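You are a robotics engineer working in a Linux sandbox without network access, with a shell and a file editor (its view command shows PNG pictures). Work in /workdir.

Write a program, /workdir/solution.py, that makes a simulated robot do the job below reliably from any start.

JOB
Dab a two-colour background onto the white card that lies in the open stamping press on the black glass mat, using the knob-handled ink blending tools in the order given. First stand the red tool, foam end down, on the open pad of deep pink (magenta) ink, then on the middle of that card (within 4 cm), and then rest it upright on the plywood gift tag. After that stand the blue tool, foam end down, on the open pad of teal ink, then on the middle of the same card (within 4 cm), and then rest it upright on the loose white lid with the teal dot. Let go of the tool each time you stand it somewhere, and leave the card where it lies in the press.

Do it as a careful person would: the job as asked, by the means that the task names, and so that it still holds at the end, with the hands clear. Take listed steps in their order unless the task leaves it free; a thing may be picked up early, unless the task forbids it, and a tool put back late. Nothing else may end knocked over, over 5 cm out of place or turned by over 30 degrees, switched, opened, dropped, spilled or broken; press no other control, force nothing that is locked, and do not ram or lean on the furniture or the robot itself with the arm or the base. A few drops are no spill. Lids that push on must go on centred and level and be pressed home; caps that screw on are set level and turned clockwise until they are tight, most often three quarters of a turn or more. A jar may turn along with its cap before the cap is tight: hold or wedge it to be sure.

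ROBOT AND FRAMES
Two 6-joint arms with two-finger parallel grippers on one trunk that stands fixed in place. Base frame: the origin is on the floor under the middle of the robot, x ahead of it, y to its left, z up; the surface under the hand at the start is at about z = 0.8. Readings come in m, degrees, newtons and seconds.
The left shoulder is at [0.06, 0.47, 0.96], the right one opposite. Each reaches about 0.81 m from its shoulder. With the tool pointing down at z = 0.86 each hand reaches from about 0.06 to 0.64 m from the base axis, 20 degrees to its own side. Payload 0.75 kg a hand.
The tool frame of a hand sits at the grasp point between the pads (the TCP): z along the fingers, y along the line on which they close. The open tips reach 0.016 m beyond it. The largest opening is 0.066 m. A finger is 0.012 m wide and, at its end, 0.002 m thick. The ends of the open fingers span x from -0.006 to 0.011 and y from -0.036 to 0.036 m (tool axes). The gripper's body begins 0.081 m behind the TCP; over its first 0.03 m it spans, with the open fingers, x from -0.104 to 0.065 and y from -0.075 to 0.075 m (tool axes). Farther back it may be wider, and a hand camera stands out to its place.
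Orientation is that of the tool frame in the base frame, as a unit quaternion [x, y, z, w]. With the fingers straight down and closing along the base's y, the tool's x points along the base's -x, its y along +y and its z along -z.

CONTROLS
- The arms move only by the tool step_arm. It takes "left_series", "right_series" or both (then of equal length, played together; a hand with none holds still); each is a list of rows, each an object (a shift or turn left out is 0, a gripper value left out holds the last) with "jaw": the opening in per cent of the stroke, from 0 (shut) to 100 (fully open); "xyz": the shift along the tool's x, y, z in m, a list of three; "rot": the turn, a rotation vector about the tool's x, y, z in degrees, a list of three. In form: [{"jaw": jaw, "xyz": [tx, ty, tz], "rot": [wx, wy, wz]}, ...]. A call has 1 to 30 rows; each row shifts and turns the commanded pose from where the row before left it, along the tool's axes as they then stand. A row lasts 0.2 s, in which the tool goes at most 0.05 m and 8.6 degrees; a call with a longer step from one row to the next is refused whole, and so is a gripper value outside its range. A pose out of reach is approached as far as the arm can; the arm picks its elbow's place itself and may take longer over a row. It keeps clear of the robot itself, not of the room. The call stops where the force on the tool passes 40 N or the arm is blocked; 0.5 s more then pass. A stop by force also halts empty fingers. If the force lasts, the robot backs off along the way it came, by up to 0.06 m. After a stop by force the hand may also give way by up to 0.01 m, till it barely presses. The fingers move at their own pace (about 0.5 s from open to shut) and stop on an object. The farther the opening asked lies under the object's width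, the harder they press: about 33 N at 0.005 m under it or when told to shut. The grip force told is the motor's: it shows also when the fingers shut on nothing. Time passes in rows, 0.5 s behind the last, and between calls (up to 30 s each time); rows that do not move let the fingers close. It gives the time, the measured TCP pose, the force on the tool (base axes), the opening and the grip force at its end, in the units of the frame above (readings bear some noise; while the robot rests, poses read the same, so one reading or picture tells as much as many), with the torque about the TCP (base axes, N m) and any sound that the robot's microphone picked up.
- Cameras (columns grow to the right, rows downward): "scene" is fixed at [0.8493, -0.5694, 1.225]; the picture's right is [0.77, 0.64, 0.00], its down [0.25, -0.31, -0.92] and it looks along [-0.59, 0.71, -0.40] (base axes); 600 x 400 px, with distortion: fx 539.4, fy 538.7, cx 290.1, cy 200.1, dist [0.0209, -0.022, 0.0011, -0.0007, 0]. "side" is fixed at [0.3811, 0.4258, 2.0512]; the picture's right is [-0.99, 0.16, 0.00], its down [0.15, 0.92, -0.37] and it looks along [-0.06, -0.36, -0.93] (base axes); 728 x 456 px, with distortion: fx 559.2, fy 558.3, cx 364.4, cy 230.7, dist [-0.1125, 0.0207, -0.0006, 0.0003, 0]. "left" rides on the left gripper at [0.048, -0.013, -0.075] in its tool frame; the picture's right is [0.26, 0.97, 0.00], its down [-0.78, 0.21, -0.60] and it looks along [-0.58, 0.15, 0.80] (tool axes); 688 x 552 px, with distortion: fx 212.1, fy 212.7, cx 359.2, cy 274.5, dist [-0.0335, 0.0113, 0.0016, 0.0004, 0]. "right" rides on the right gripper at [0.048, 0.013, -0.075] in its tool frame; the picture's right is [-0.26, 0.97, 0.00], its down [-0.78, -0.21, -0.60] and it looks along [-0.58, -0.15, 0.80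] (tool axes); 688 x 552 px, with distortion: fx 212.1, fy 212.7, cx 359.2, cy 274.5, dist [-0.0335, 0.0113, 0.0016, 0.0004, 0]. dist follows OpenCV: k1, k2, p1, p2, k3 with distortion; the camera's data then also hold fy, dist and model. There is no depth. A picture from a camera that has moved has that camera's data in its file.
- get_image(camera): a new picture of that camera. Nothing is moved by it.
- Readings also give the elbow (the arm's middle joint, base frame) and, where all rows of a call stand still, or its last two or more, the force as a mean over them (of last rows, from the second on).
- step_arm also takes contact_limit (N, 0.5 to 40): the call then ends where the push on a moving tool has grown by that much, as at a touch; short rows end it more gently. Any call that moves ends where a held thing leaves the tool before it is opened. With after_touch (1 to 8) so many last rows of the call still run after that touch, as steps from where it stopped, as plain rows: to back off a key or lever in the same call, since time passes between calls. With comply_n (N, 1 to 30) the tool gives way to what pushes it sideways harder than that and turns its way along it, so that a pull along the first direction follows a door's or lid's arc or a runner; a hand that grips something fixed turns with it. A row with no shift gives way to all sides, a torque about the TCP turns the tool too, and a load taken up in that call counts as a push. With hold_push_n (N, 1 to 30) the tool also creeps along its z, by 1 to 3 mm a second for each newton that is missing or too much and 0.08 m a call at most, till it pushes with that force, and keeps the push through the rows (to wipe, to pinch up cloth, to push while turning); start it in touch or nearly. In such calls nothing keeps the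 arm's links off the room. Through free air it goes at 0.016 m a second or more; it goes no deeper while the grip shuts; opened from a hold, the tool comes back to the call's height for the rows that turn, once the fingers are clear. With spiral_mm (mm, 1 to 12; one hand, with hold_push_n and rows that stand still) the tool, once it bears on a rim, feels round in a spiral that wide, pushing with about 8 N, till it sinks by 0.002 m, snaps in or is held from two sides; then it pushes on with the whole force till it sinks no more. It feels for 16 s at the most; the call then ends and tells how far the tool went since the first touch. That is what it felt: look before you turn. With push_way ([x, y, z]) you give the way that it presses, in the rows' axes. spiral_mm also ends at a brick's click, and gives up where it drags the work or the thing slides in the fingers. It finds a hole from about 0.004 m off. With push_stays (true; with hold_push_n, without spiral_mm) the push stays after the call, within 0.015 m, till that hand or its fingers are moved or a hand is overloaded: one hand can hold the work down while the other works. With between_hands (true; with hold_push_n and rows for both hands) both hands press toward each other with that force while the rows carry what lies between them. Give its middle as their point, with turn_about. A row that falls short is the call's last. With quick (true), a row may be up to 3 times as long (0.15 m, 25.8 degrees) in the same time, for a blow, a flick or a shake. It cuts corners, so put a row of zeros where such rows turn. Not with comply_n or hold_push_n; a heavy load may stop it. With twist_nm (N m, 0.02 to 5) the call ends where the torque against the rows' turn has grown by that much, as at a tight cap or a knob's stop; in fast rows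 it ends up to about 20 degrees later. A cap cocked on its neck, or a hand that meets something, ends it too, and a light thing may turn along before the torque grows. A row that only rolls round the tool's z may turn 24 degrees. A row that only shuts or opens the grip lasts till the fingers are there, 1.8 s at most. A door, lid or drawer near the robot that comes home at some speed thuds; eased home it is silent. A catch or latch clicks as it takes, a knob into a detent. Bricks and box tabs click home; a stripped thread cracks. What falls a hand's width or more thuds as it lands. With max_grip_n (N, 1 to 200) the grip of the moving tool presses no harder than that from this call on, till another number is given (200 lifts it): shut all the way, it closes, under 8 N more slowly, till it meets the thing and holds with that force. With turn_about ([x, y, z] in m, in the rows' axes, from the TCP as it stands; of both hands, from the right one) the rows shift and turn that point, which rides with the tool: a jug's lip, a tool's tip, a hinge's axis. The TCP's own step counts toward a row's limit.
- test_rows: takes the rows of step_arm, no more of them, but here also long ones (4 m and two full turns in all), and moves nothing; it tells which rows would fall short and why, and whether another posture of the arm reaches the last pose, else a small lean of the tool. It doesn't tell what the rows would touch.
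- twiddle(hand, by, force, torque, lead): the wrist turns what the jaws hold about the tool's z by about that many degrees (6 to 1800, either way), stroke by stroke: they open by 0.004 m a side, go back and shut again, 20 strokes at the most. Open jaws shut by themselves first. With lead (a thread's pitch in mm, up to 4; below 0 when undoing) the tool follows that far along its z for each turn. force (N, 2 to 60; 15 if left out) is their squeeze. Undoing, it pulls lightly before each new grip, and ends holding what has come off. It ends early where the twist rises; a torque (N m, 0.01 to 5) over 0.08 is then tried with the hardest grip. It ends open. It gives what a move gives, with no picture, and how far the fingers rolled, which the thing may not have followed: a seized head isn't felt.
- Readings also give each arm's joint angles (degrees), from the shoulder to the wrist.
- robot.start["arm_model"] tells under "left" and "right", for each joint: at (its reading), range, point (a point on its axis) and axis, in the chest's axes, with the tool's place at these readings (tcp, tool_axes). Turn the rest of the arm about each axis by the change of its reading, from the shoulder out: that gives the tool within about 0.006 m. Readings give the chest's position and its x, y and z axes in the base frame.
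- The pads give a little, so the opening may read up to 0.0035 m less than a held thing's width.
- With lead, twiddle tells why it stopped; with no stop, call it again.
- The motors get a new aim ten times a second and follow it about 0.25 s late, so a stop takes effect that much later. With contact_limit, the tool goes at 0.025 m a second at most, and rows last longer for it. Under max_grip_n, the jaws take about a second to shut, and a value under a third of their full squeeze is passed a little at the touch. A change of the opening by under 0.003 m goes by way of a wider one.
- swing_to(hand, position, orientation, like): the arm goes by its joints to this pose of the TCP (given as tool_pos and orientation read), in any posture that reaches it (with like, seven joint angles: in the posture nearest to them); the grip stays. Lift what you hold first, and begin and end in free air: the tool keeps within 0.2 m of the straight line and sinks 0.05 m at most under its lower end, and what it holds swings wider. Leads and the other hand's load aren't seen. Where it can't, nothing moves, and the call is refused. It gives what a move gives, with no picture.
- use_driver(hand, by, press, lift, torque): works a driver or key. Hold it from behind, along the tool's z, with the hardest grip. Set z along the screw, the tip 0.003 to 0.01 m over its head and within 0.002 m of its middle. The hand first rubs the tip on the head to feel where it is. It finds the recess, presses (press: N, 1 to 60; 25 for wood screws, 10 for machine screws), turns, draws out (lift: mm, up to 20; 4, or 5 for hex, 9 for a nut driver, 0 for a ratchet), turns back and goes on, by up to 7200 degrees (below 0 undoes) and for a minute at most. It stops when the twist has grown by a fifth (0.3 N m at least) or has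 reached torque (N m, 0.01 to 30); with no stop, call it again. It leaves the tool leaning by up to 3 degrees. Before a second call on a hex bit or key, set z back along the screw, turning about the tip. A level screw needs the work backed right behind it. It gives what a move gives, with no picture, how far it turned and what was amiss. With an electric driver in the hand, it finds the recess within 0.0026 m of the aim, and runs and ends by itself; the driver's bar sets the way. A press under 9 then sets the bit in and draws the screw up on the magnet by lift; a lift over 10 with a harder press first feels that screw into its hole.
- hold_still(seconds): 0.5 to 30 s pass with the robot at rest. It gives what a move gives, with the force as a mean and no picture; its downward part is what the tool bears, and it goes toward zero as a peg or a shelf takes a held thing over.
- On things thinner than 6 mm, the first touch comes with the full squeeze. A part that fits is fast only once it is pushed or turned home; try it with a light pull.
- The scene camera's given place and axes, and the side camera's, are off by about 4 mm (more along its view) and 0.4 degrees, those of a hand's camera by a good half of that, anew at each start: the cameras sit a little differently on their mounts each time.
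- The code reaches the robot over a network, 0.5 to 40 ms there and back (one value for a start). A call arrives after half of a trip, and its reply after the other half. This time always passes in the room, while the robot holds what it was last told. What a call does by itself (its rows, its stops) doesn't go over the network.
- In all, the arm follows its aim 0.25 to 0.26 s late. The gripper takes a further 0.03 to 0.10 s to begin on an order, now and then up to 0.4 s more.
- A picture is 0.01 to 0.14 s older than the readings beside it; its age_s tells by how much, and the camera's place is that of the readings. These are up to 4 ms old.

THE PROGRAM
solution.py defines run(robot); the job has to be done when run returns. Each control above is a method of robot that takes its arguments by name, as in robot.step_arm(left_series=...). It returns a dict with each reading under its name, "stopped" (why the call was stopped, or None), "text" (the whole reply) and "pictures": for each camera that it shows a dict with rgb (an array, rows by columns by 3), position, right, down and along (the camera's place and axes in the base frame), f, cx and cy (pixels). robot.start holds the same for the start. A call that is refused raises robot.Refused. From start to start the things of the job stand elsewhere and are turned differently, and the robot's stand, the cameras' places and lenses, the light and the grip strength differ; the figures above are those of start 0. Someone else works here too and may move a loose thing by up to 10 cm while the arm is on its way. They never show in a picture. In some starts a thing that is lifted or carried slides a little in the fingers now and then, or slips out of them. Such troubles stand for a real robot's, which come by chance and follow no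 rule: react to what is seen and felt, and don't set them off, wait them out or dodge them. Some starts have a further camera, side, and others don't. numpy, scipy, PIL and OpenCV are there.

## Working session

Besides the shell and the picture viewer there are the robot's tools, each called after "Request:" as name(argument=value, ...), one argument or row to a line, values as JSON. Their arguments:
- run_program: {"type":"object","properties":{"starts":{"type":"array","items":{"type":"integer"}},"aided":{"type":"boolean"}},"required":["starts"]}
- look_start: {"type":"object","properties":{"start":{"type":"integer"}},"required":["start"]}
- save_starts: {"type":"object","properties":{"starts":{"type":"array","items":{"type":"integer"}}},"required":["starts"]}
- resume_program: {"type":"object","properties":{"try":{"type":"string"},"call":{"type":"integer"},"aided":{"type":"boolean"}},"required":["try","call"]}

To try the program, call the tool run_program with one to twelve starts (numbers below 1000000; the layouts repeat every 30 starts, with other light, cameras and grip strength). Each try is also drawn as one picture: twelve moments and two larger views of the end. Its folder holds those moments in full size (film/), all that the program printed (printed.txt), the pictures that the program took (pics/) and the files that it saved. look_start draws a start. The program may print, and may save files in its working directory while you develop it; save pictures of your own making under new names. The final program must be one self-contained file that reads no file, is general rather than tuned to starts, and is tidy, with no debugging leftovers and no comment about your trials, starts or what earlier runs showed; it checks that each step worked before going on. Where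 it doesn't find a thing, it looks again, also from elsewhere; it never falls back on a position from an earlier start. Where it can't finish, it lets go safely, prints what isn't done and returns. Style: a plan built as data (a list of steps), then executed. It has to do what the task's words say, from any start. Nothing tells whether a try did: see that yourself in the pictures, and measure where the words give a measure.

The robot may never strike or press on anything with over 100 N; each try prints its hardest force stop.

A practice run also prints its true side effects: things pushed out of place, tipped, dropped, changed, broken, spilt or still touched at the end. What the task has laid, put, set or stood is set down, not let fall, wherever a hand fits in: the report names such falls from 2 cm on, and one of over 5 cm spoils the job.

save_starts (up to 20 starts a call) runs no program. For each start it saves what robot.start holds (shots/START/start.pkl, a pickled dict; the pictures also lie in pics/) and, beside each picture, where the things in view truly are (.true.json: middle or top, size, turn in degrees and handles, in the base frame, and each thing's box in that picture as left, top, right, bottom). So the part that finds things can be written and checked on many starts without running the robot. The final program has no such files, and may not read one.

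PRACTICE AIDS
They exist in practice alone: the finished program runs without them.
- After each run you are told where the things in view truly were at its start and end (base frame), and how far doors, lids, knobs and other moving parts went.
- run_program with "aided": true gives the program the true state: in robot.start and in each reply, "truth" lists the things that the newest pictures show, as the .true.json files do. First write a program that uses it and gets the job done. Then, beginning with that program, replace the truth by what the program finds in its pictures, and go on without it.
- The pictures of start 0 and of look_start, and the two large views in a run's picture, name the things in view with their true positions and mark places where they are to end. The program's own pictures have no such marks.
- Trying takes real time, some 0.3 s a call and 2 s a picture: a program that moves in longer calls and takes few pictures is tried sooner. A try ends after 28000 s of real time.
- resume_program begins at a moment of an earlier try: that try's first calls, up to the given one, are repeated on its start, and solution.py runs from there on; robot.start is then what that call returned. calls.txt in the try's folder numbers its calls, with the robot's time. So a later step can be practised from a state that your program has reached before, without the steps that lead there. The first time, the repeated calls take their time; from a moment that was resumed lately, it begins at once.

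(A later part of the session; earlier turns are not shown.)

View /workdir/v/a.png

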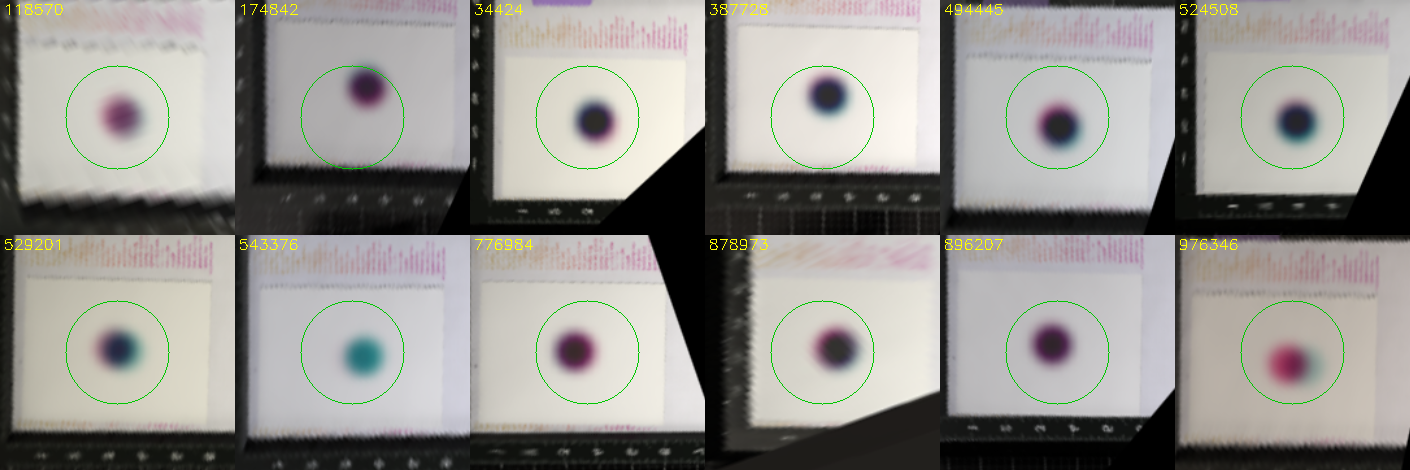

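View /workdir/runs/039_start543376/film.png

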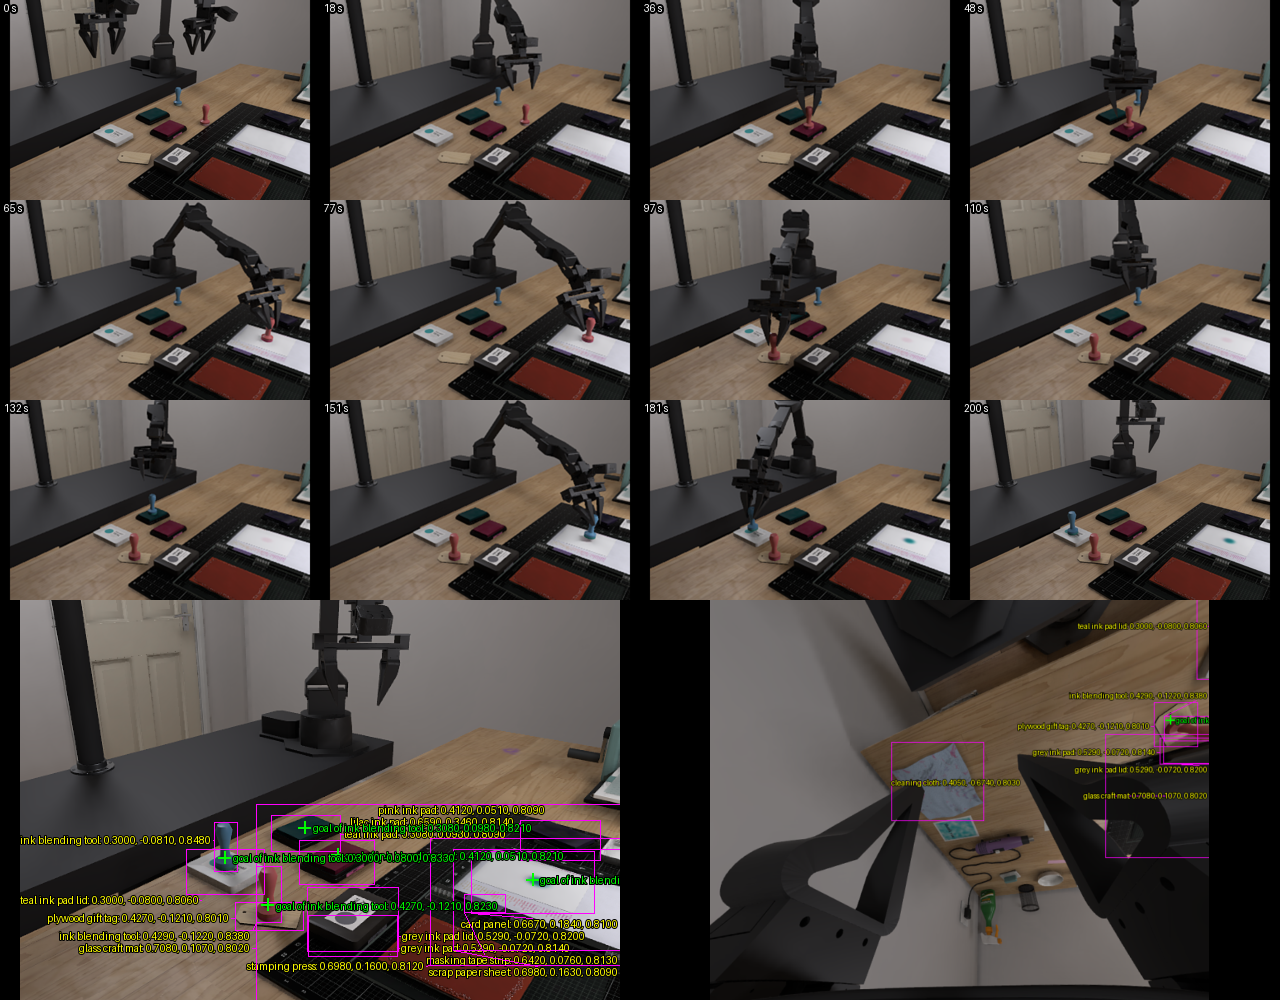

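```bash
cd /workdir; cat solution.py
```

```text
"""Dabs a two-colour background onto the card in the stamping press with two knob-handled blending tools.

The left arm does the work. Its hand camera finds every thing by fitting the thing's outline to the picture, and the
same fit tells how the hand truly lies, which its readings do not.
"""
from collections import namedtuple

import cv2
import numpy as np
from scipy.spatial.transform import Rotation

Step = namedtuple("Step", "action things", defaults=[()])

PLAN = [
    Step("find_things"),
    Step("stand", ("red tool", "pink pad")),
    Step("stand", ("red tool", "card")),
    Step("stand", ("red tool", "tag")),
    Step("stand", ("blue tool", "teal pad")),
    Step("stand", ("blue tool", "card")),
    Step("stand", ("blue tool", "lid")),
    Step("confirm", ("red tool", "tag")),
    Step("confirm", ("blue tool", "lid")),
    Step("leave_bench"),
]

# A tool that stands on one of these is pressed down before it is lifted off, since its own weight passes no ink.
DABBED = ("pink pad", "teal pad", "card")

UP = np.array([0.0, 0.0, 1.0])
DEG = np.pi / 180
TABLE = 0.8


# Geometry

def turn(vector):
    return cv2.Rodrigues(np.asarray(vector, float))[0]


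def turn_vector(matrix):
    return Rotation.from_matrix(matrix).as_rotvec()


class Pose:
    def __init__(self, R, p):
        self.R, self.p = np.array(R, float), np.array(p, float)

    def __matmul__(self, other):
        return Pose(self.R @ other.R, self.R @ other.p + self.p)

    def __call__(self, points):
        return np.asarray(points, float) @ self.R.T + self.p

    def inv(self):
        return Pose(self.R.T, -self.R.T @ self.p)

    def nudged(self, twist):
        return Pose(turn(twist[:3]) @ self.R, self.p + twist[3:])

    def twist_from(self, other):
        return np.r_[turn_vector(self.R @ other.R.T), self.p - other.p]


def level(position, yaw=0.0):
    return Pose(turn(yaw * UP), position)


def beads(corners, step=0.004):
    """Evenly spaced points along the lines through the corners."""
    corners = np.array(corners, float)
    return np.vstack([np.linspace(a, b, max(1, round(np.linalg.norm(b - a) / step)), endpoint=False)
                      for a, b in zip(corners, corners[1:])] + [corners[-1]])


def rectangle(length, width, radius):
    return [np.array([sx * (length / 2 - radius), sy * (width / 2 - radius)]) + radius * np.array([np.cos(a), np.sin(a)])
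            for k, (sx, sy) in enumerate([(1, 1), (-1, 1), (-1, -1), (1, -1)])
            for a in (k + np.linspace(0, 1, 3)) * np.pi / 2]


def slab(corners, low, high):
    """A mesh (rings by points by xyz) of an upright prism."""
    outline = beads([*corners, corners[0]], np.ptp(corners) / 24)[:-1]
    return np.array([np.c_[outline * scale, np.full(len(outline), z)]
                     for scale, z in ((0, low), (1, low), (1, high), (0, high))])


def lathe(profile):
    """A mesh of a turned part, from (radius, height) pairs."""
    angle = np.linspace(0, 2 * np.pi, 32, endpoint=False)
    return np.array([np.c_[r * np.cos(angle), r * np.sin(angle), np.full(32, z)] for r, z in beads(profile)])


# The things. A colour is a range each of hue (degrees), saturation and log brightness, with the table's wood as the standard.

Kind = namedtuple("Kind", "mesh colour pale least_fit")

HANDLE = [(.016, .013), (.0075, .0175), (.0065, .034), (.0123, .061), (.0084, .071), (0, .071)]
TOOL = lathe([(0, .008), (.016, .008), *HANDLE])
WITH_FOAM = lathe([(0, 0), (.016, 0), *HANDLE])
GLOSSY_TOP = .0685
FOAM_IN_FRONT = .03
FELT = slab(rectangle(.087, .060, .003), .012, .018)
LID = slab(rectangle(.105, .075, .007), .0012, .0123)
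TAG = slab([(.042, .024), (-.0315, .024), (-.042, .0135), (-.042, -.0135), (-.0315, -.024), (.042, -.024)], .0029, .003)
SHEET = slab(rectangle(.217, .165, .0002), .0094, .0095)
KINDS = {
    "pink pad": Kind(FELT, [(10, 45), (.5, 9), (-9, 9)], False, .65),
    "teal pad": Kind(FELT, [(167, 210), (.35, 9), (-9, -.2)], False, .65),
    "lid": Kind(LID, [(-999, 999), (-1, .23), (-.6, 9)], False, .75),
    "card": Kind(SHEET, [(-999, 999), (-1, .3), (-.25, 9)], True, .65),
    "red tool": Kind(TOOL, [(-27, 7), (.33, 1), (-2.2, 9)], False, .7),
    "blue tool": Kind(TOOL, [(115, 167), (.15, .85), (-9, 9)], False, .7),
    "tag": Kind(TAG, [(-85, -35), (.14, .42), (-.5, 9)], True, .85),
}
TOOLS = ("red tool", "blue tool")
FOAMS = {"red tool": [(-27, 45), (.55, 9), (-9, 9)], "blue tool": [(115, 210), (.4, 9), (-9, 9)]}
DOT = [(165, 210), (.4, 9), (-.8, 9)]
WOOD = [(-85, -30), (.17, .7), (-1.2, .6)]
GREY_FROM_WOOD = np.float32([-.19, .28, 0])
ON_LID = np.vstack([LID[2] * [scale, scale, 1] for scale in np.linspace(.1, .9, 9)])
ROUND_SHEET = np.vstack([SHEET[2] * [scale, scale, 1] for scale in (1.17, 1.33)])

# The white card lies on a larger sheet of scrap paper, which stands out from the press and is found first.
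# PAPER is a millimetre grid over that sheet, and the card's middle lies within the part ROOM_FOR_CARD of it.
CARD_MM = np.array([141, 109])
PAPER = np.stack(np.meshgrid(np.arange(-108, 109), np.arange(-82, 83), [9.5]), -1)[:, :, 0] / 1000
ROOM_FOR_CARD = tuple(slice(side // 2, -(side // 2)) for side in CARD_MM[::-1])

BENCH_MIDDLE, BENCH_RADIUS = np.array([.47, .03, TABLE]), .45
STANDING_SIGHT, LYING_SIGHT = .45, .37
BETWEEN_PADS = np.array([.0025, 0, -.002])

# One finger as two convex parts, in the tool frame with y counted outward from its pad.
FINGER = np.array([[(9, 0, 16), (9, 2, 16), (1, 0, 16), (-21, 8, -59), (15, 28, -30), (21, 8, -60)],
                   [(15, 28, -30), (28, 27, -46), (28, 8, -46), (27, 32, -60), (21, 8, -68), (-21, 8, -59)]]) / 1000


# Seeing

def sample(image, pixels):
    grid = np.clip(pixels, -9999, 9999).astype(np.float32)
    flat = cv2.remap(image, grid.reshape(len(grid), -1, 2), None, cv2.INTER_LINEAR)
    return flat.reshape(grid.shape[:-1] + image.shape[2:])


def beside(image, step):
    """For each pixel, the value of the one that lies this step away."""
    return cv2.warpAffine(image, np.c_[np.eye(2), -step], image.shape[::-1])


def contrast(kind, inner, outer):
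    """How much a pair of (likeness, brightness) samples looks like the two sides of this kind's edge."""
    stands_out = 1 - outer[..., 0]
    if kind.pale:
        stands_out = np.maximum(stands_out, np.clip((inner[..., 1] - outer[..., 1]) / .15, 0, 1))
    return inner[..., 0] * stands_out


class Match(namedtuple("Match", "fits shown")):
    """The share of a thing's outline that the picture shows, and the share of that which lies on the thing's edge."""

    def confirms(self, kind, in_doubt):
        return self.shown > .25 and self.fits > kind.least_fit - (0 if in_doubt else .15) or self.shown > .1 and self.fits > .85

    def refutes(self, wanted):
        return self.shown > (.5 if wanted else .8) or self.shown > .4 and self.fits < .35


class View:
    """A picture from the hand camera, with the camera's place in the room as far as it is known."""

    def __init__(self, picture, wood):
        rgb = cv2.GaussianBlur(np.asarray(picture["rgb"], np.float32), (0, 0), .8) + 6
        self.size = np.array(rgb.shape[1::-1])
        self.focal = np.array([picture["f"], picture.get("fy", picture["f"])])
        self.centre = np.array([picture["cx"], picture["cy"]])
        self.dist = np.array(picture.get("dist", np.zeros(5)), float)
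        axes = np.array([picture["right"], picture["down"], picture["along"]]).T
        self.pose = Pose(Rotation.from_matrix(axes).as_matrix(), picture["position"])
        log = np.log(rgb)
        tone = np.dstack([log[..., 0] - log[..., 1], log[..., 2] - log[..., 1], log.mean(2)])
        woody = (abs(tone[..., 0] - .22) < .22) & (abs(tone[..., 1] + .37) < .22) & (tone[..., 2] > 4.2)
        if wood is None:
            wood = np.median(tone[woody] if woody.any() else tone.reshape(-1, 3), 0)
        self.wood = np.r_[wood[:2], np.median(tone[woody][:, 2]) if woody.mean() > .02 else wood[2]].astype(np.float32)
        red, blue, light = cv2.split(tone - self.wood - GREY_FROM_WOOD)
        self.tone = (np.degrees(np.arctan2(blue, red)) + 120) % 360 - 120, np.hypot(red, blue), light
        self.rgb = rgb / np.exp(self.wood[2])
        self.free = np.ones(rgb.shape[:2], np.float32)
        self.layers = {name: np.dstack([self.likeness(kind.colour), light]) for name, kind in KINDS.items()}
        self.with_foam = {name: np.maximum(self.layers[name], np.dstack([self.likeness(FOAMS[name]), light])) for name in TOOLS}

    def likeness(self, colour):
        result = np.ones_like(self.free)
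        for channel, (low, high), softness in zip(self.tone, colour, (9, .13, .4)):
            result *= np.clip(np.minimum(channel - low, high - channel) / softness + .5, 0, 1)
        return result

    def project(self, points):
        local = self.pose.inv()(points)
        x, y = (local[..., k] / np.maximum(local[..., 2], 1e-4) for k in (0, 1))
        k1, k2, p1, p2, k3 = self.dist
        r2 = np.minimum(x * x + y * y, 6)
        radial = 1 + r2 * (k1 + r2 * (k2 + r2 * k3))
        skew = 2 * np.clip(x * y, -3, 3)
        return np.stack([x * radial + p1 * skew + p2 * (r2 + 2 * np.minimum(x * x, 6)),
                         y * radial + p2 * skew + p1 * (r2 + 2 * np.minimum(y * y, 6))], -1) * self.focal + self.centre

    def on_plane(self, pixels, z):
        matrix = np.vstack([np.c_[np.diag(self.focal), self.centre], UP])
        flat = cv2.undistortPoints(np.asarray(pixels, float).reshape(-1, 1, 2), matrix, self.dist).reshape(-1, 2)
        rays = np.c_[flat, np.ones(len(flat))] @ self.pose.R.T
        return self.pose.p + rays * ((z - self.pose.p[2]) / np.minimum(rays[:, 2], -1e-3))[:, None]

    def cover(self, mesh):
        mask = np.zeros(self.free.shape, np.uint8)
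        pixels = np.clip(self.project(mesh) * 8, -3e4, 3e4).astype(np.int32)
        for low, high in zip(pixels, pixels[1:]):
            cv2.fillConvexPoly(mask, cv2.convexHull(np.vstack([low, high])), 1, shift=3)
        return mask

    def hide(self, mesh, margin):
        self.free[cv2.dilate(self.cover(mesh), np.ones((2 * margin + 1,) * 2)) > 0] = 0

    def shows(self, points):
        pixels = self.project(points)
        return ((pixels > 4) & (pixels < self.size - 5)).all(-1) & (sample(self.free, pixels) > .5)

    def share(self, colour, points):
        """The share of this colour among those of the points that the picture shows."""
        shown = self.shows(points)
        return sample(self.likeness(colour), self.project(points))[shown].sum() / max(shown.sum(), 1)

    def is_genuine(self, name, pose):
        """Tells things from their look-alikes: the lid has a teal dot, and the card's sheet has the press round it, not wood."""
        if name == "lid":
            return self.share(DOT, pose(ON_LID)) > .015
        return name != "card" or self.share(WOOD, pose(ROUND_SHEET)) < .04

    def outline(self, mesh):
        """Points on the silhouette of a mesh, and the silhouette's outward normals in the picture."""
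        ahead = np.roll(mesh, -1, 1)
        front = (np.cross(ahead[1:] - mesh[:-1], mesh[1:] - ahead[:-1]) * (self.pose.p - mesh[:-1])).sum(-1) > 0
        across, around = front != np.roll(front, 1, 1), front[1:] != front[:-1]
        a, b = np.vstack([mesh[:-1][across], mesh[1:-1][around]]), np.vstack([mesh[1:][across], ahead[1:-1][around]])
        along = (self.project(b) - self.project(a)) * np.where(np.r_[front[across], front[:-1][around]], 1, -1)[:, None]
        normals = along[:, ::-1] * [1, -1] / (np.linalg.norm(along, axis=1)[:, None] + 1e-9)
        outer = sample(self.cover(mesh), self.project((a + b) / 2) + 2 * normals) == 0
        return (a + b)[outer] / 2, normals[outer]

    def edges(self, name, pose, reach, tools):
        """Seeks a thing's edge across its expected outline, where the tools at these poses do not hide it.

        Gives the outline's points where an edge was found, their normals, the edge's offsets in pixels, and a Match.
        """
        mesh, layer = KINDS[name].mesh, self.layers[name]
        if name in TOOLS and pose.inv()(self.pose.p)[2] < FOAM_IN_FRONT:
            mesh, layer = WITH_FOAM, self.with_foam[name]
        points, normals = self.outline(pose(mesh))
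        matt = (points - pose.p) @ pose.R[:, 2] < GLOSSY_TOP
        points, normals = points[matt], normals[matt]
        shown = self.shows(points) if len(points) else np.zeros(1, bool)
        for tool in tools if shown.any() else ():
            behind = np.linalg.norm(points - self.pose.p, axis=1) > np.linalg.norm(tool(.06 * UP) - self.pose.p)
            shown &= ~behind | (sample(cv2.dilate(self.cover(tool(WITH_FOAM)), np.ones((5, 5))), self.project(points)) == 0)
        if shown.sum() < 8:
            return points[:0], normals[:0], np.zeros(0), Match(0, 0)
        points, normals = points[shown], normals[shown]
        offsets = np.arange(-reach - 3, reach + 3.1, .5)
        grid = self.project(points)[:, None] + offsets[:, None] * normals[:, None]
        layer, rgb, offsets = sample(layer, grid), sample(self.rgb, grid), offsets[6:-6]
        edge = contrast(KINDS[name], (layer[:, :-12] + layer[:, 2:-10]) / 2, (layer[:, 10:-2] + layer[:, 12:]) / 2)
        slope = np.linalg.norm(rgb[:, 7:-5] - rgb[:, 5:-7], axis=2)
        free = sample(self.free, grid[:, 6:-6]) * ((grid[:, 6:-6] > 3) & (grid[:, 6:-6] < self.size - 4)).all(-1)
        merit = edge * free * np.sqrt(slope) * (1 - .4 * (offsets / reach) ** 2)
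        best, each = merit.argmax(1), np.arange(len(points))
        weight = (abs(np.arange(len(offsets)) - best[:, None]) <= 3) * slope.astype(float) ** 4 + 1e-30
        offset, strength = weight @ offsets / weight.sum(1), (edge * free)[each, best] * (slope[each, best] > .012)
        match = Match(np.mean((abs(offset) < 1.6) * np.minimum(strength / (.9 if name == "tag" else .5), 1)), shown.mean())
        return points[strength > .25], normals[strength > .25], offset[strength > .25], match

    def flat_guesses(self, name):
        """Poses in which a flat thing's rectangle matches the picture as seen from above, each with the doubt of its tilt."""
        kind, cell = KINDS[name], .003
        half = round(BENCH_RADIUS / cell)
        x, y = np.meshgrid(*[np.arange(-half, half + 1) * cell] * 2)
        ground = BENCH_MIDDLE + np.dstack([x, y, np.full_like(x, kind.mesh[..., 2].mean())])
        plan = np.dstack([sample(self.layers[name], self.project(ground)), self.shows(ground)]).astype(np.float32)
        length, width, height = np.ptp(kind.mesh, axis=(0, 1)) / cell
        slack, scores, yaws = round(2 + height / 4 + length / 100), [], np.arange(-90, 90, 7.5)
        for yaw in yaws:
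            matrix = cv2.getRotationMatrix2D((half, half), yaw, 1)
            turned, score = cv2.warpAffine(plan, matrix, x.shape), 0
            for axis, out, span in ((1, length / 2, width), (0, width / 2, length)):
                for sign in (1, -1):
                    inner, outer = (np.roll(turned, sign * round(out + gap), axis) for gap in (-slack, slack))
< truncated lines 299-687 >
...side * .062, -.046)], .02) for side in (1, -1)]
                 + [beads([(x, -y, z), (x, y, z)], .025) for x, y, z in
                    ((.066, .075, -.07), (.066, .075, -.1), (.06, .06, -.13), (.05, .04, -.16), (.04, .04, -.2),
                     (.02, .075, -.07), (-.03, .075, -.08), (-.07, .04, -.08), (-.104, .04, -.08))])

# Lookouts over the bench: distance from the shoulder, bearing, height and pitch.
LOOKOUTS = [(.42, -45, 1.04, 5), (.50, -45, 1.04, 30), (.50, -66, 1.02, 12), (.33, -45, 1.05, 0), (.55, -62, 1.02, 35),
            (.55, -25, 1.02, 40), (.48, -15, 1.02, 12), (.64, -60, .99, 45), (.62, -35, .99, 50), (.33, -15, 1.04, 0)]


class Job:
    def __init__(self, robot):
        self.robot, self.arm = robot, Arm(robot, "left")
        self.world = World(self.arm.read)

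    # Where the hand must go

    def true_pose(self, stance):
        return self.arm.pose(stance).nudged(self.world.error)

    def grasping(self, tool, pitch, between=BETWEEN_PADS):
        """The stance in which the fingers truly lean by this pitch, close across the tool and have its knob at this point."""
        knob = tool(KNOB_HEIGHT * UP)
        stance = np.r_[knob, pitch, 0]
        for _ in range(4):
            hand = self.true_pose(stance)
            out, _, up = turn(-self.arm.bearing(stance) * UP) @ hand.R[:, 2]
            x, y, _ = hand.R.T @ tool.R[:, 2]
            stance[3] += pitch - np.arctan2(out, -up)
            stance[4] = np.clip((stance[4] + np.arctan2(-y, -x) + np.pi) % (2 * np.pi) - np.pi, -170 * DEG, 170 * DEG)
            stance[:3] += knob - self.true_pose(stance)(between)
        return stance

    def placing(self, spot, lying=False):
        """The stance in which the held tool stands upright on this spot, or lies there with its knob outward."""
        stance, in_hand = np.r_[spot, 0, 0], self.world.in_hand
        x, y, z = in_hand.R[:, 2]
        for _ in range(3):
            heading = turn(self.arm.bearing(stance) * UP)
            out, aside, up = heading.T @ turn(-self.world.error[:3]) @ (heading @ [1, 0, -.06] if lying else UP)
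            roll = np.arcsin(np.clip(aside / np.hypot(x, y), -1, 1))
            stance[3] = np.arctan2(np.hypot(x, y) * np.cos(roll), -z) - np.arctan2(out, up)
            stance[4] = np.arctan2(y, -x) - roll
            stance[:3] += spot + lying * .016 * UP - self.true_pose(stance)(in_hand.p)
        return stance

    def pitch_for(self, tool, place):
        """How the fingers are to lean as they take the tool."""
        pose = self.world[tool]
        if not self.world.stands(tool):
            return min(np.arange(-25, 51, 5) * DEG, key=lambda pitch: self.awkwardness(tool, pitch))
        for pitch in PITCHES:
            ends = (self.grasping(level(foot + .03 * UP), pitch) for foot in (pose.p, self.world.spot(place)))
            if all(self.arm.joints(stance)[2] > 36 * DEG for stance in ends):
                break
        return pitch

    def awkwardness(self, tool, pitch):
        """Rates a grasp of a lying tool: within reach, closing level, and if possible leaning enough to stand it up."""
        stance = self.grasping(self.world[tool], pitch, BETWEEN_TIPS)
        hand, above = self.true_pose(stance), self.arm.joints(self.grasping(self.world[tool], pitch, .06 * UP))
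        strain = max(0, 28 * DEG - min(above[2], self.arm.joints(stance)[2])) + max(0, above[3] - 115 * DEG)
        leans_enough = -hand.R[:, 2] @ self.world[tool].R[:, 2] > np.cos(FLATTEST_GRIP - 6 * DEG)
        return (10 * strain + abs(hand.R[2, 1]) + .2 * abs(pitch) - .4 * leans_enough
                + 30 * max(0, .02 - self.clearance(stance, tool)))

    def grip_angle(self):
        return np.arccos(-self.world.in_hand.R[2, 2])

    def grip_suits(self, place):
        """Whether the tool, as it is held, can be stood on the place, or no other grip would reach farther."""
        reaches = self.arm.reaches(self.placing(self.world.spot(place)))
        return self.grip_angle() < FLATTEST_GRIP and (reaches or self.grip_angle() > PITCHES[-3])

    def clearance(self, stance, spared=None):
        """The gap between the hand, with what it holds, and the tools on the bench."""
        world = self.world
        points = np.vstack([HAND, world.in_hand(WITH_FOAM[:, ::4].reshape(-1, 3))]) if world.held else HAND
        gaps = [1.0]
        for tool in TOOLS:
            if tool in world and tool not in (world.held, spared):
                x, y, z = (world[tool].inv() @ self.true_pose(stance))(points).T
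                gaps.append(np.maximum(np.hypot(x, y) - .016, np.maximum(z - .071, -z)).min())
        return min(gaps)

    def travel(self, goal):
        """Goes up, across and down, no higher than it takes to clear the bench and the tools."""
        ends = self.arm.stance, goal
        needed = min(.03, *map(self.clearance, ends)) - .003
        for height in CRUISE - self.world.error[5] + np.arange(0, .13, .015):
            tops = [self.arm.within_reach(np.r_[end[:2], max(end[2], height), end[3:]], 6 * DEG) for end in ends]
            if all(self.clearance(stance) > needed for stance in np.linspace(*tops, 25)):
                break
        self.arm.go(*tops, goal)

    def rise(self, height):
        self.arm.go(self.arm.stance + [0, 0, height, 0, 0], pace=.012)

    # Looking

    def look(self, *wanted):
        if self.world.held and self.arm.width < THINNEST_HOLD:
            raise Setback(f"the {self.world.held} has slipped out of the fingers")
        picture = self.robot.get_image(camera="left")["pictures"]["left"]
        return self.world.observe(picture, self.arm.read, self.arm.width, wanted)

    def lookout(self, distance, bearing, height, pitch):
        return np.r_[self.arm.around(distance, bearing, height), pitch * DEG, 0]

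    def survey(self, *names):
        missing = set(names)
        self.world.astray |= missing
        for lookout in LOOKOUTS:
            self.travel(self.lookout(*lookout))
            missing -= set(self.look(*missing))
            if not missing:
                return
        raise Setback("cannot find the " + " or the ".join(sorted(missing)))

    def viewpoints(self, place):
        """Stances near a place from which it shows past the fingers and the held tool, best first."""
        world, view, spot, ranked = self.world, self.world.view, self.world.spot(place), []
        heading = turn(self.arm.bearing(spot) * UP)
        rim = world[place](KINDS[place].mesh[2])
        for back in (.02, .04, .06, .09, .13):
            for side in (0, .04, -.04, .07, -.07):
                for height in (.052, .08):
                    foot = np.r_[(spot + heading @ [-back, side, 0])[:2], TABLE + height]
                    stance = self.arm.within_reach(self.placing(foot), 8 * DEG)
                    view.pose = self.true_pose(stance) @ world.mount
                    cost = 2.5 * np.hypot(back, side) + 3 * height + 20 * max(0, .025 - self.clearance(stance))
                    ranked.append((cost - min(view.shows(rim).mean(), .9), stance))
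        return [stance for _, stance in sorted(ranked, key=lambda entry: entry[0])]

    def is_on(self, tool, place, slack=1):
        offset = self.world[tool].p - self.world.spot(place)
        misses = np.array([self.world.tilt(tool), np.linalg.norm(offset[:2]), abs(offset[2])])
        return (misses / slack < [UPRIGHT, TOLERANCE[place], .009]).all()

    # Handling a tool

    def line_up(self, tool, place):
        """Brings the open fingers round the knob, with a look at each stage of the way in."""
        world, stage, pitch, repeats = self.world, 0, None, 0
        for _ in range(14):
            back, allowed = APPROACH[stage]
            between = (BETWEEN_PADS if world.stands(tool) else BETWEEN_TIPS) + back * UP
            if stage:
                goal = self.grasping(world[tool], pitch, between)
                self.arm.go(goal, pace=.012, learn=back > 0 or world.stands(tool))
                if not back and self.arm.stance[2] - goal[2] > .009:
                    raise Setback(f"something keeps the fingers from the {tool}")
            else:
                pitch = self.pitch_for(tool, place)
                goal = self.grasping(world[tool], pitch, between)
                if not self.arm.reaches(self.grasping(world[tool], pitch, BETWEEN_TIPS)):
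                    self.travel(goal + [0, 0, .06, 0, 0])
                    self.look(tool)
                    raise Setback(f"the {tool} is out of reach")
                self.travel(goal)
            if tool not in self.look(tool) and (back or world.stands(tool)):
                self.withdraw(.04)
                if tool not in self.look(tool):
                    self.survey(tool)
            miss = np.linalg.norm(((world["hand"].inv() @ world[tool])(KNOB_HEIGHT * UP) - between) * [.8, 1, .5])
            if miss > APPROACH[0][1]:
                stage = 0
            elif miss > allowed + .0005 * repeats:
                repeats += 1
            else:
                stage, repeats = stage + 1, 0
                if stage == len(APPROACH):
                    return
                if stage == len(APPROACH) - 1 and not world.stands(tool):
                    self.arm.jaws(65)
        raise Setback(f"cannot line up with the {tool}")

    def pick_up(self, tool, place):
        if tool not in self.world:
            self.survey(tool)
        self.line_up(tool, place)
        self.arm.jaws(50, 42, 35, 0)
        if not .016 < self.arm.width < .028:
            raise Setback(f"the fingers have missed the {tool}")
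        self.world.take(tool, self.arm.read)
        if any(self.is_on(tool, surface, slack=2) for surface in DABBED):
            self.arm.bear_down(DAB_FORCE)
        self.rise(.025)
        self.look()

    def sight(self, place):
        """Carries the held tool to where the place is seen from close by."""
        for attempt in range(6):
            expected = self.world.spot(place)
            self.travel(self.viewpoints(place)[attempt])
            if place not in self.look(place):
                if attempt % 2:
                    self.survey(place)
            elif np.linalg.norm(self.world.spot(place) - expected) < .03:
                return
        raise Setback(f"cannot get a close view of the {place}")

    def hover(self, place):
        """Brings the held tool upright over the middle of the place, as a picture confirms."""
        world, tool = self.world, self.world.held
        if self.grip_angle() < FLATTEST_GRIP:
            self.sight(place)
        for _ in range(6):
            if not self.grip_suits(place):
                self.park()
                raise Setback(f"the {tool} needs another grip for the {place}")
            spot = world.spot(place)
            self.travel(self.placing(spot + .014 * UP))
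            if place not in self.look(place):
                self.sight(place)
            elif np.linalg.norm(world.spot(place) - spot) < .01 and world.tilt(tool) < UPRIGHT:
                return
        raise Setback(f"cannot line up with the {place}")

    def lower(self, spot, lying=False):
        """Lowers the held tool until the hand stops following, as the tool meets the surface."""
        self.arm.go(self.placing(spot + .005 * UP, lying), pace=.005)
        for depth in np.arange(.004, .021, .004):
            goal = self.placing(spot - depth * UP, lying)
            self.arm.go(goal, pace=.004, learn=False)
            if self.arm.stance[2] - goal[2] > .003:
                return

    def withdraw(self, distance):
        self.arm.go(self.arm.stance + np.r_[.008 * UP - distance * self.arm.read.R[:, 2], 0, 0], pace=.015)

    def let_go(self):
        self.arm.release()
        self.world.leave(self.arm.read)
        self.withdraw(.07)

    def park(self):
        """Puts the held tool down on a free patch of the table: upright if its grip allows, else ready to be raised."""
        world, lying = self.world, self.grip_angle() > FLATTEST_GRIP
        others = [world[name].p for name in KINDS if name in world and name != world.held]
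        spots = [self.arm.around(distance, bearing, TABLE) for distance in (.32, .36) for bearing in range(-55, -9, 9)]
        for spot in sorted(spots, key=lambda spot: -min(np.linalg.norm(spot - other) for other in others)):
            self.travel(self.placing(spot + .04 * UP, lying))
            self.look()
            if world.is_bare(spot):
                break
        self.lower(spot, lying)
        self.let_go()

    # Steps

    def find_things(self):
        right = Arm(self.robot, "right")
        right.swing(np.r_[right.shoulder + [.2, -.03, .14], 0, 0])
        self.arm.swing(self.lookout(*LOOKOUTS[0]))
        self.survey(*(name for name in KINDS if name not in self.world))

    def stand(self, tool, place):
        if not self.world.held:
            self.pick_up(tool, place)
        self.hover(place)
        self.lower(self.world.spot(place))
        self.look(place)
        if not self.is_on(tool, place):
            raise Setback(f"the {tool} has not come down on the {place}")
        self.let_go()
        if tool not in self.look(tool, place):
            self.survey(tool)
        if not self.is_on(tool, place):
            raise Setback(f"the {tool} has not stayed upright on the {place}")

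    def confirm(self, tool, place):
        if not self.world.held:
            self.survey(tool)
        if self.world.held or not self.is_on(tool, place):
            self.stand(tool, place)

    def leave_bench(self):
        if self.world.held:
            self.park()
        self.travel(self.lookout(*LOOKOUTS[0]))

    def recover(self):
        """Gets the hand into free air after a setback, and notes a tool that is no longer in it."""
        if self.world.held:
            self.arm.jaws(0)
            if self.arm.width < THINNEST_HOLD:
                self.world.lose()
        if not self.world.held:
            self.arm.jaws(100, 100)
        self.rise(np.clip(CRUISE + (0 if self.world.held else .06) - self.arm.stance[2], .005, .12))
        self.look(*(tool for tool in TOOLS if tool not in self.world))

    def carry_out(self, step):
        """Tries a step until it has worked. Gives None, or else the last thing that went wrong."""
        for attempt in range(ATTEMPTS):
            try:
                if attempt:
                    self.recover()
                return getattr(self, step.action)(*step.things)
            except (Setback, self.robot.Refused) as setback:
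                trouble = setback
        return trouble


def run(robot):
    job = Job(robot)
    for index, step in enumerate(PLAN):
        trouble = job.carry_out(step)
        if trouble:
            job.carry_out(PLAN[-1])
            print(f"Stopped: {trouble}. Not done:")
            for action, things in PLAN[index:-1]:
                print("-", action.replace("_", " "), " on ".join("the " + thing for thing in things))
            return
```

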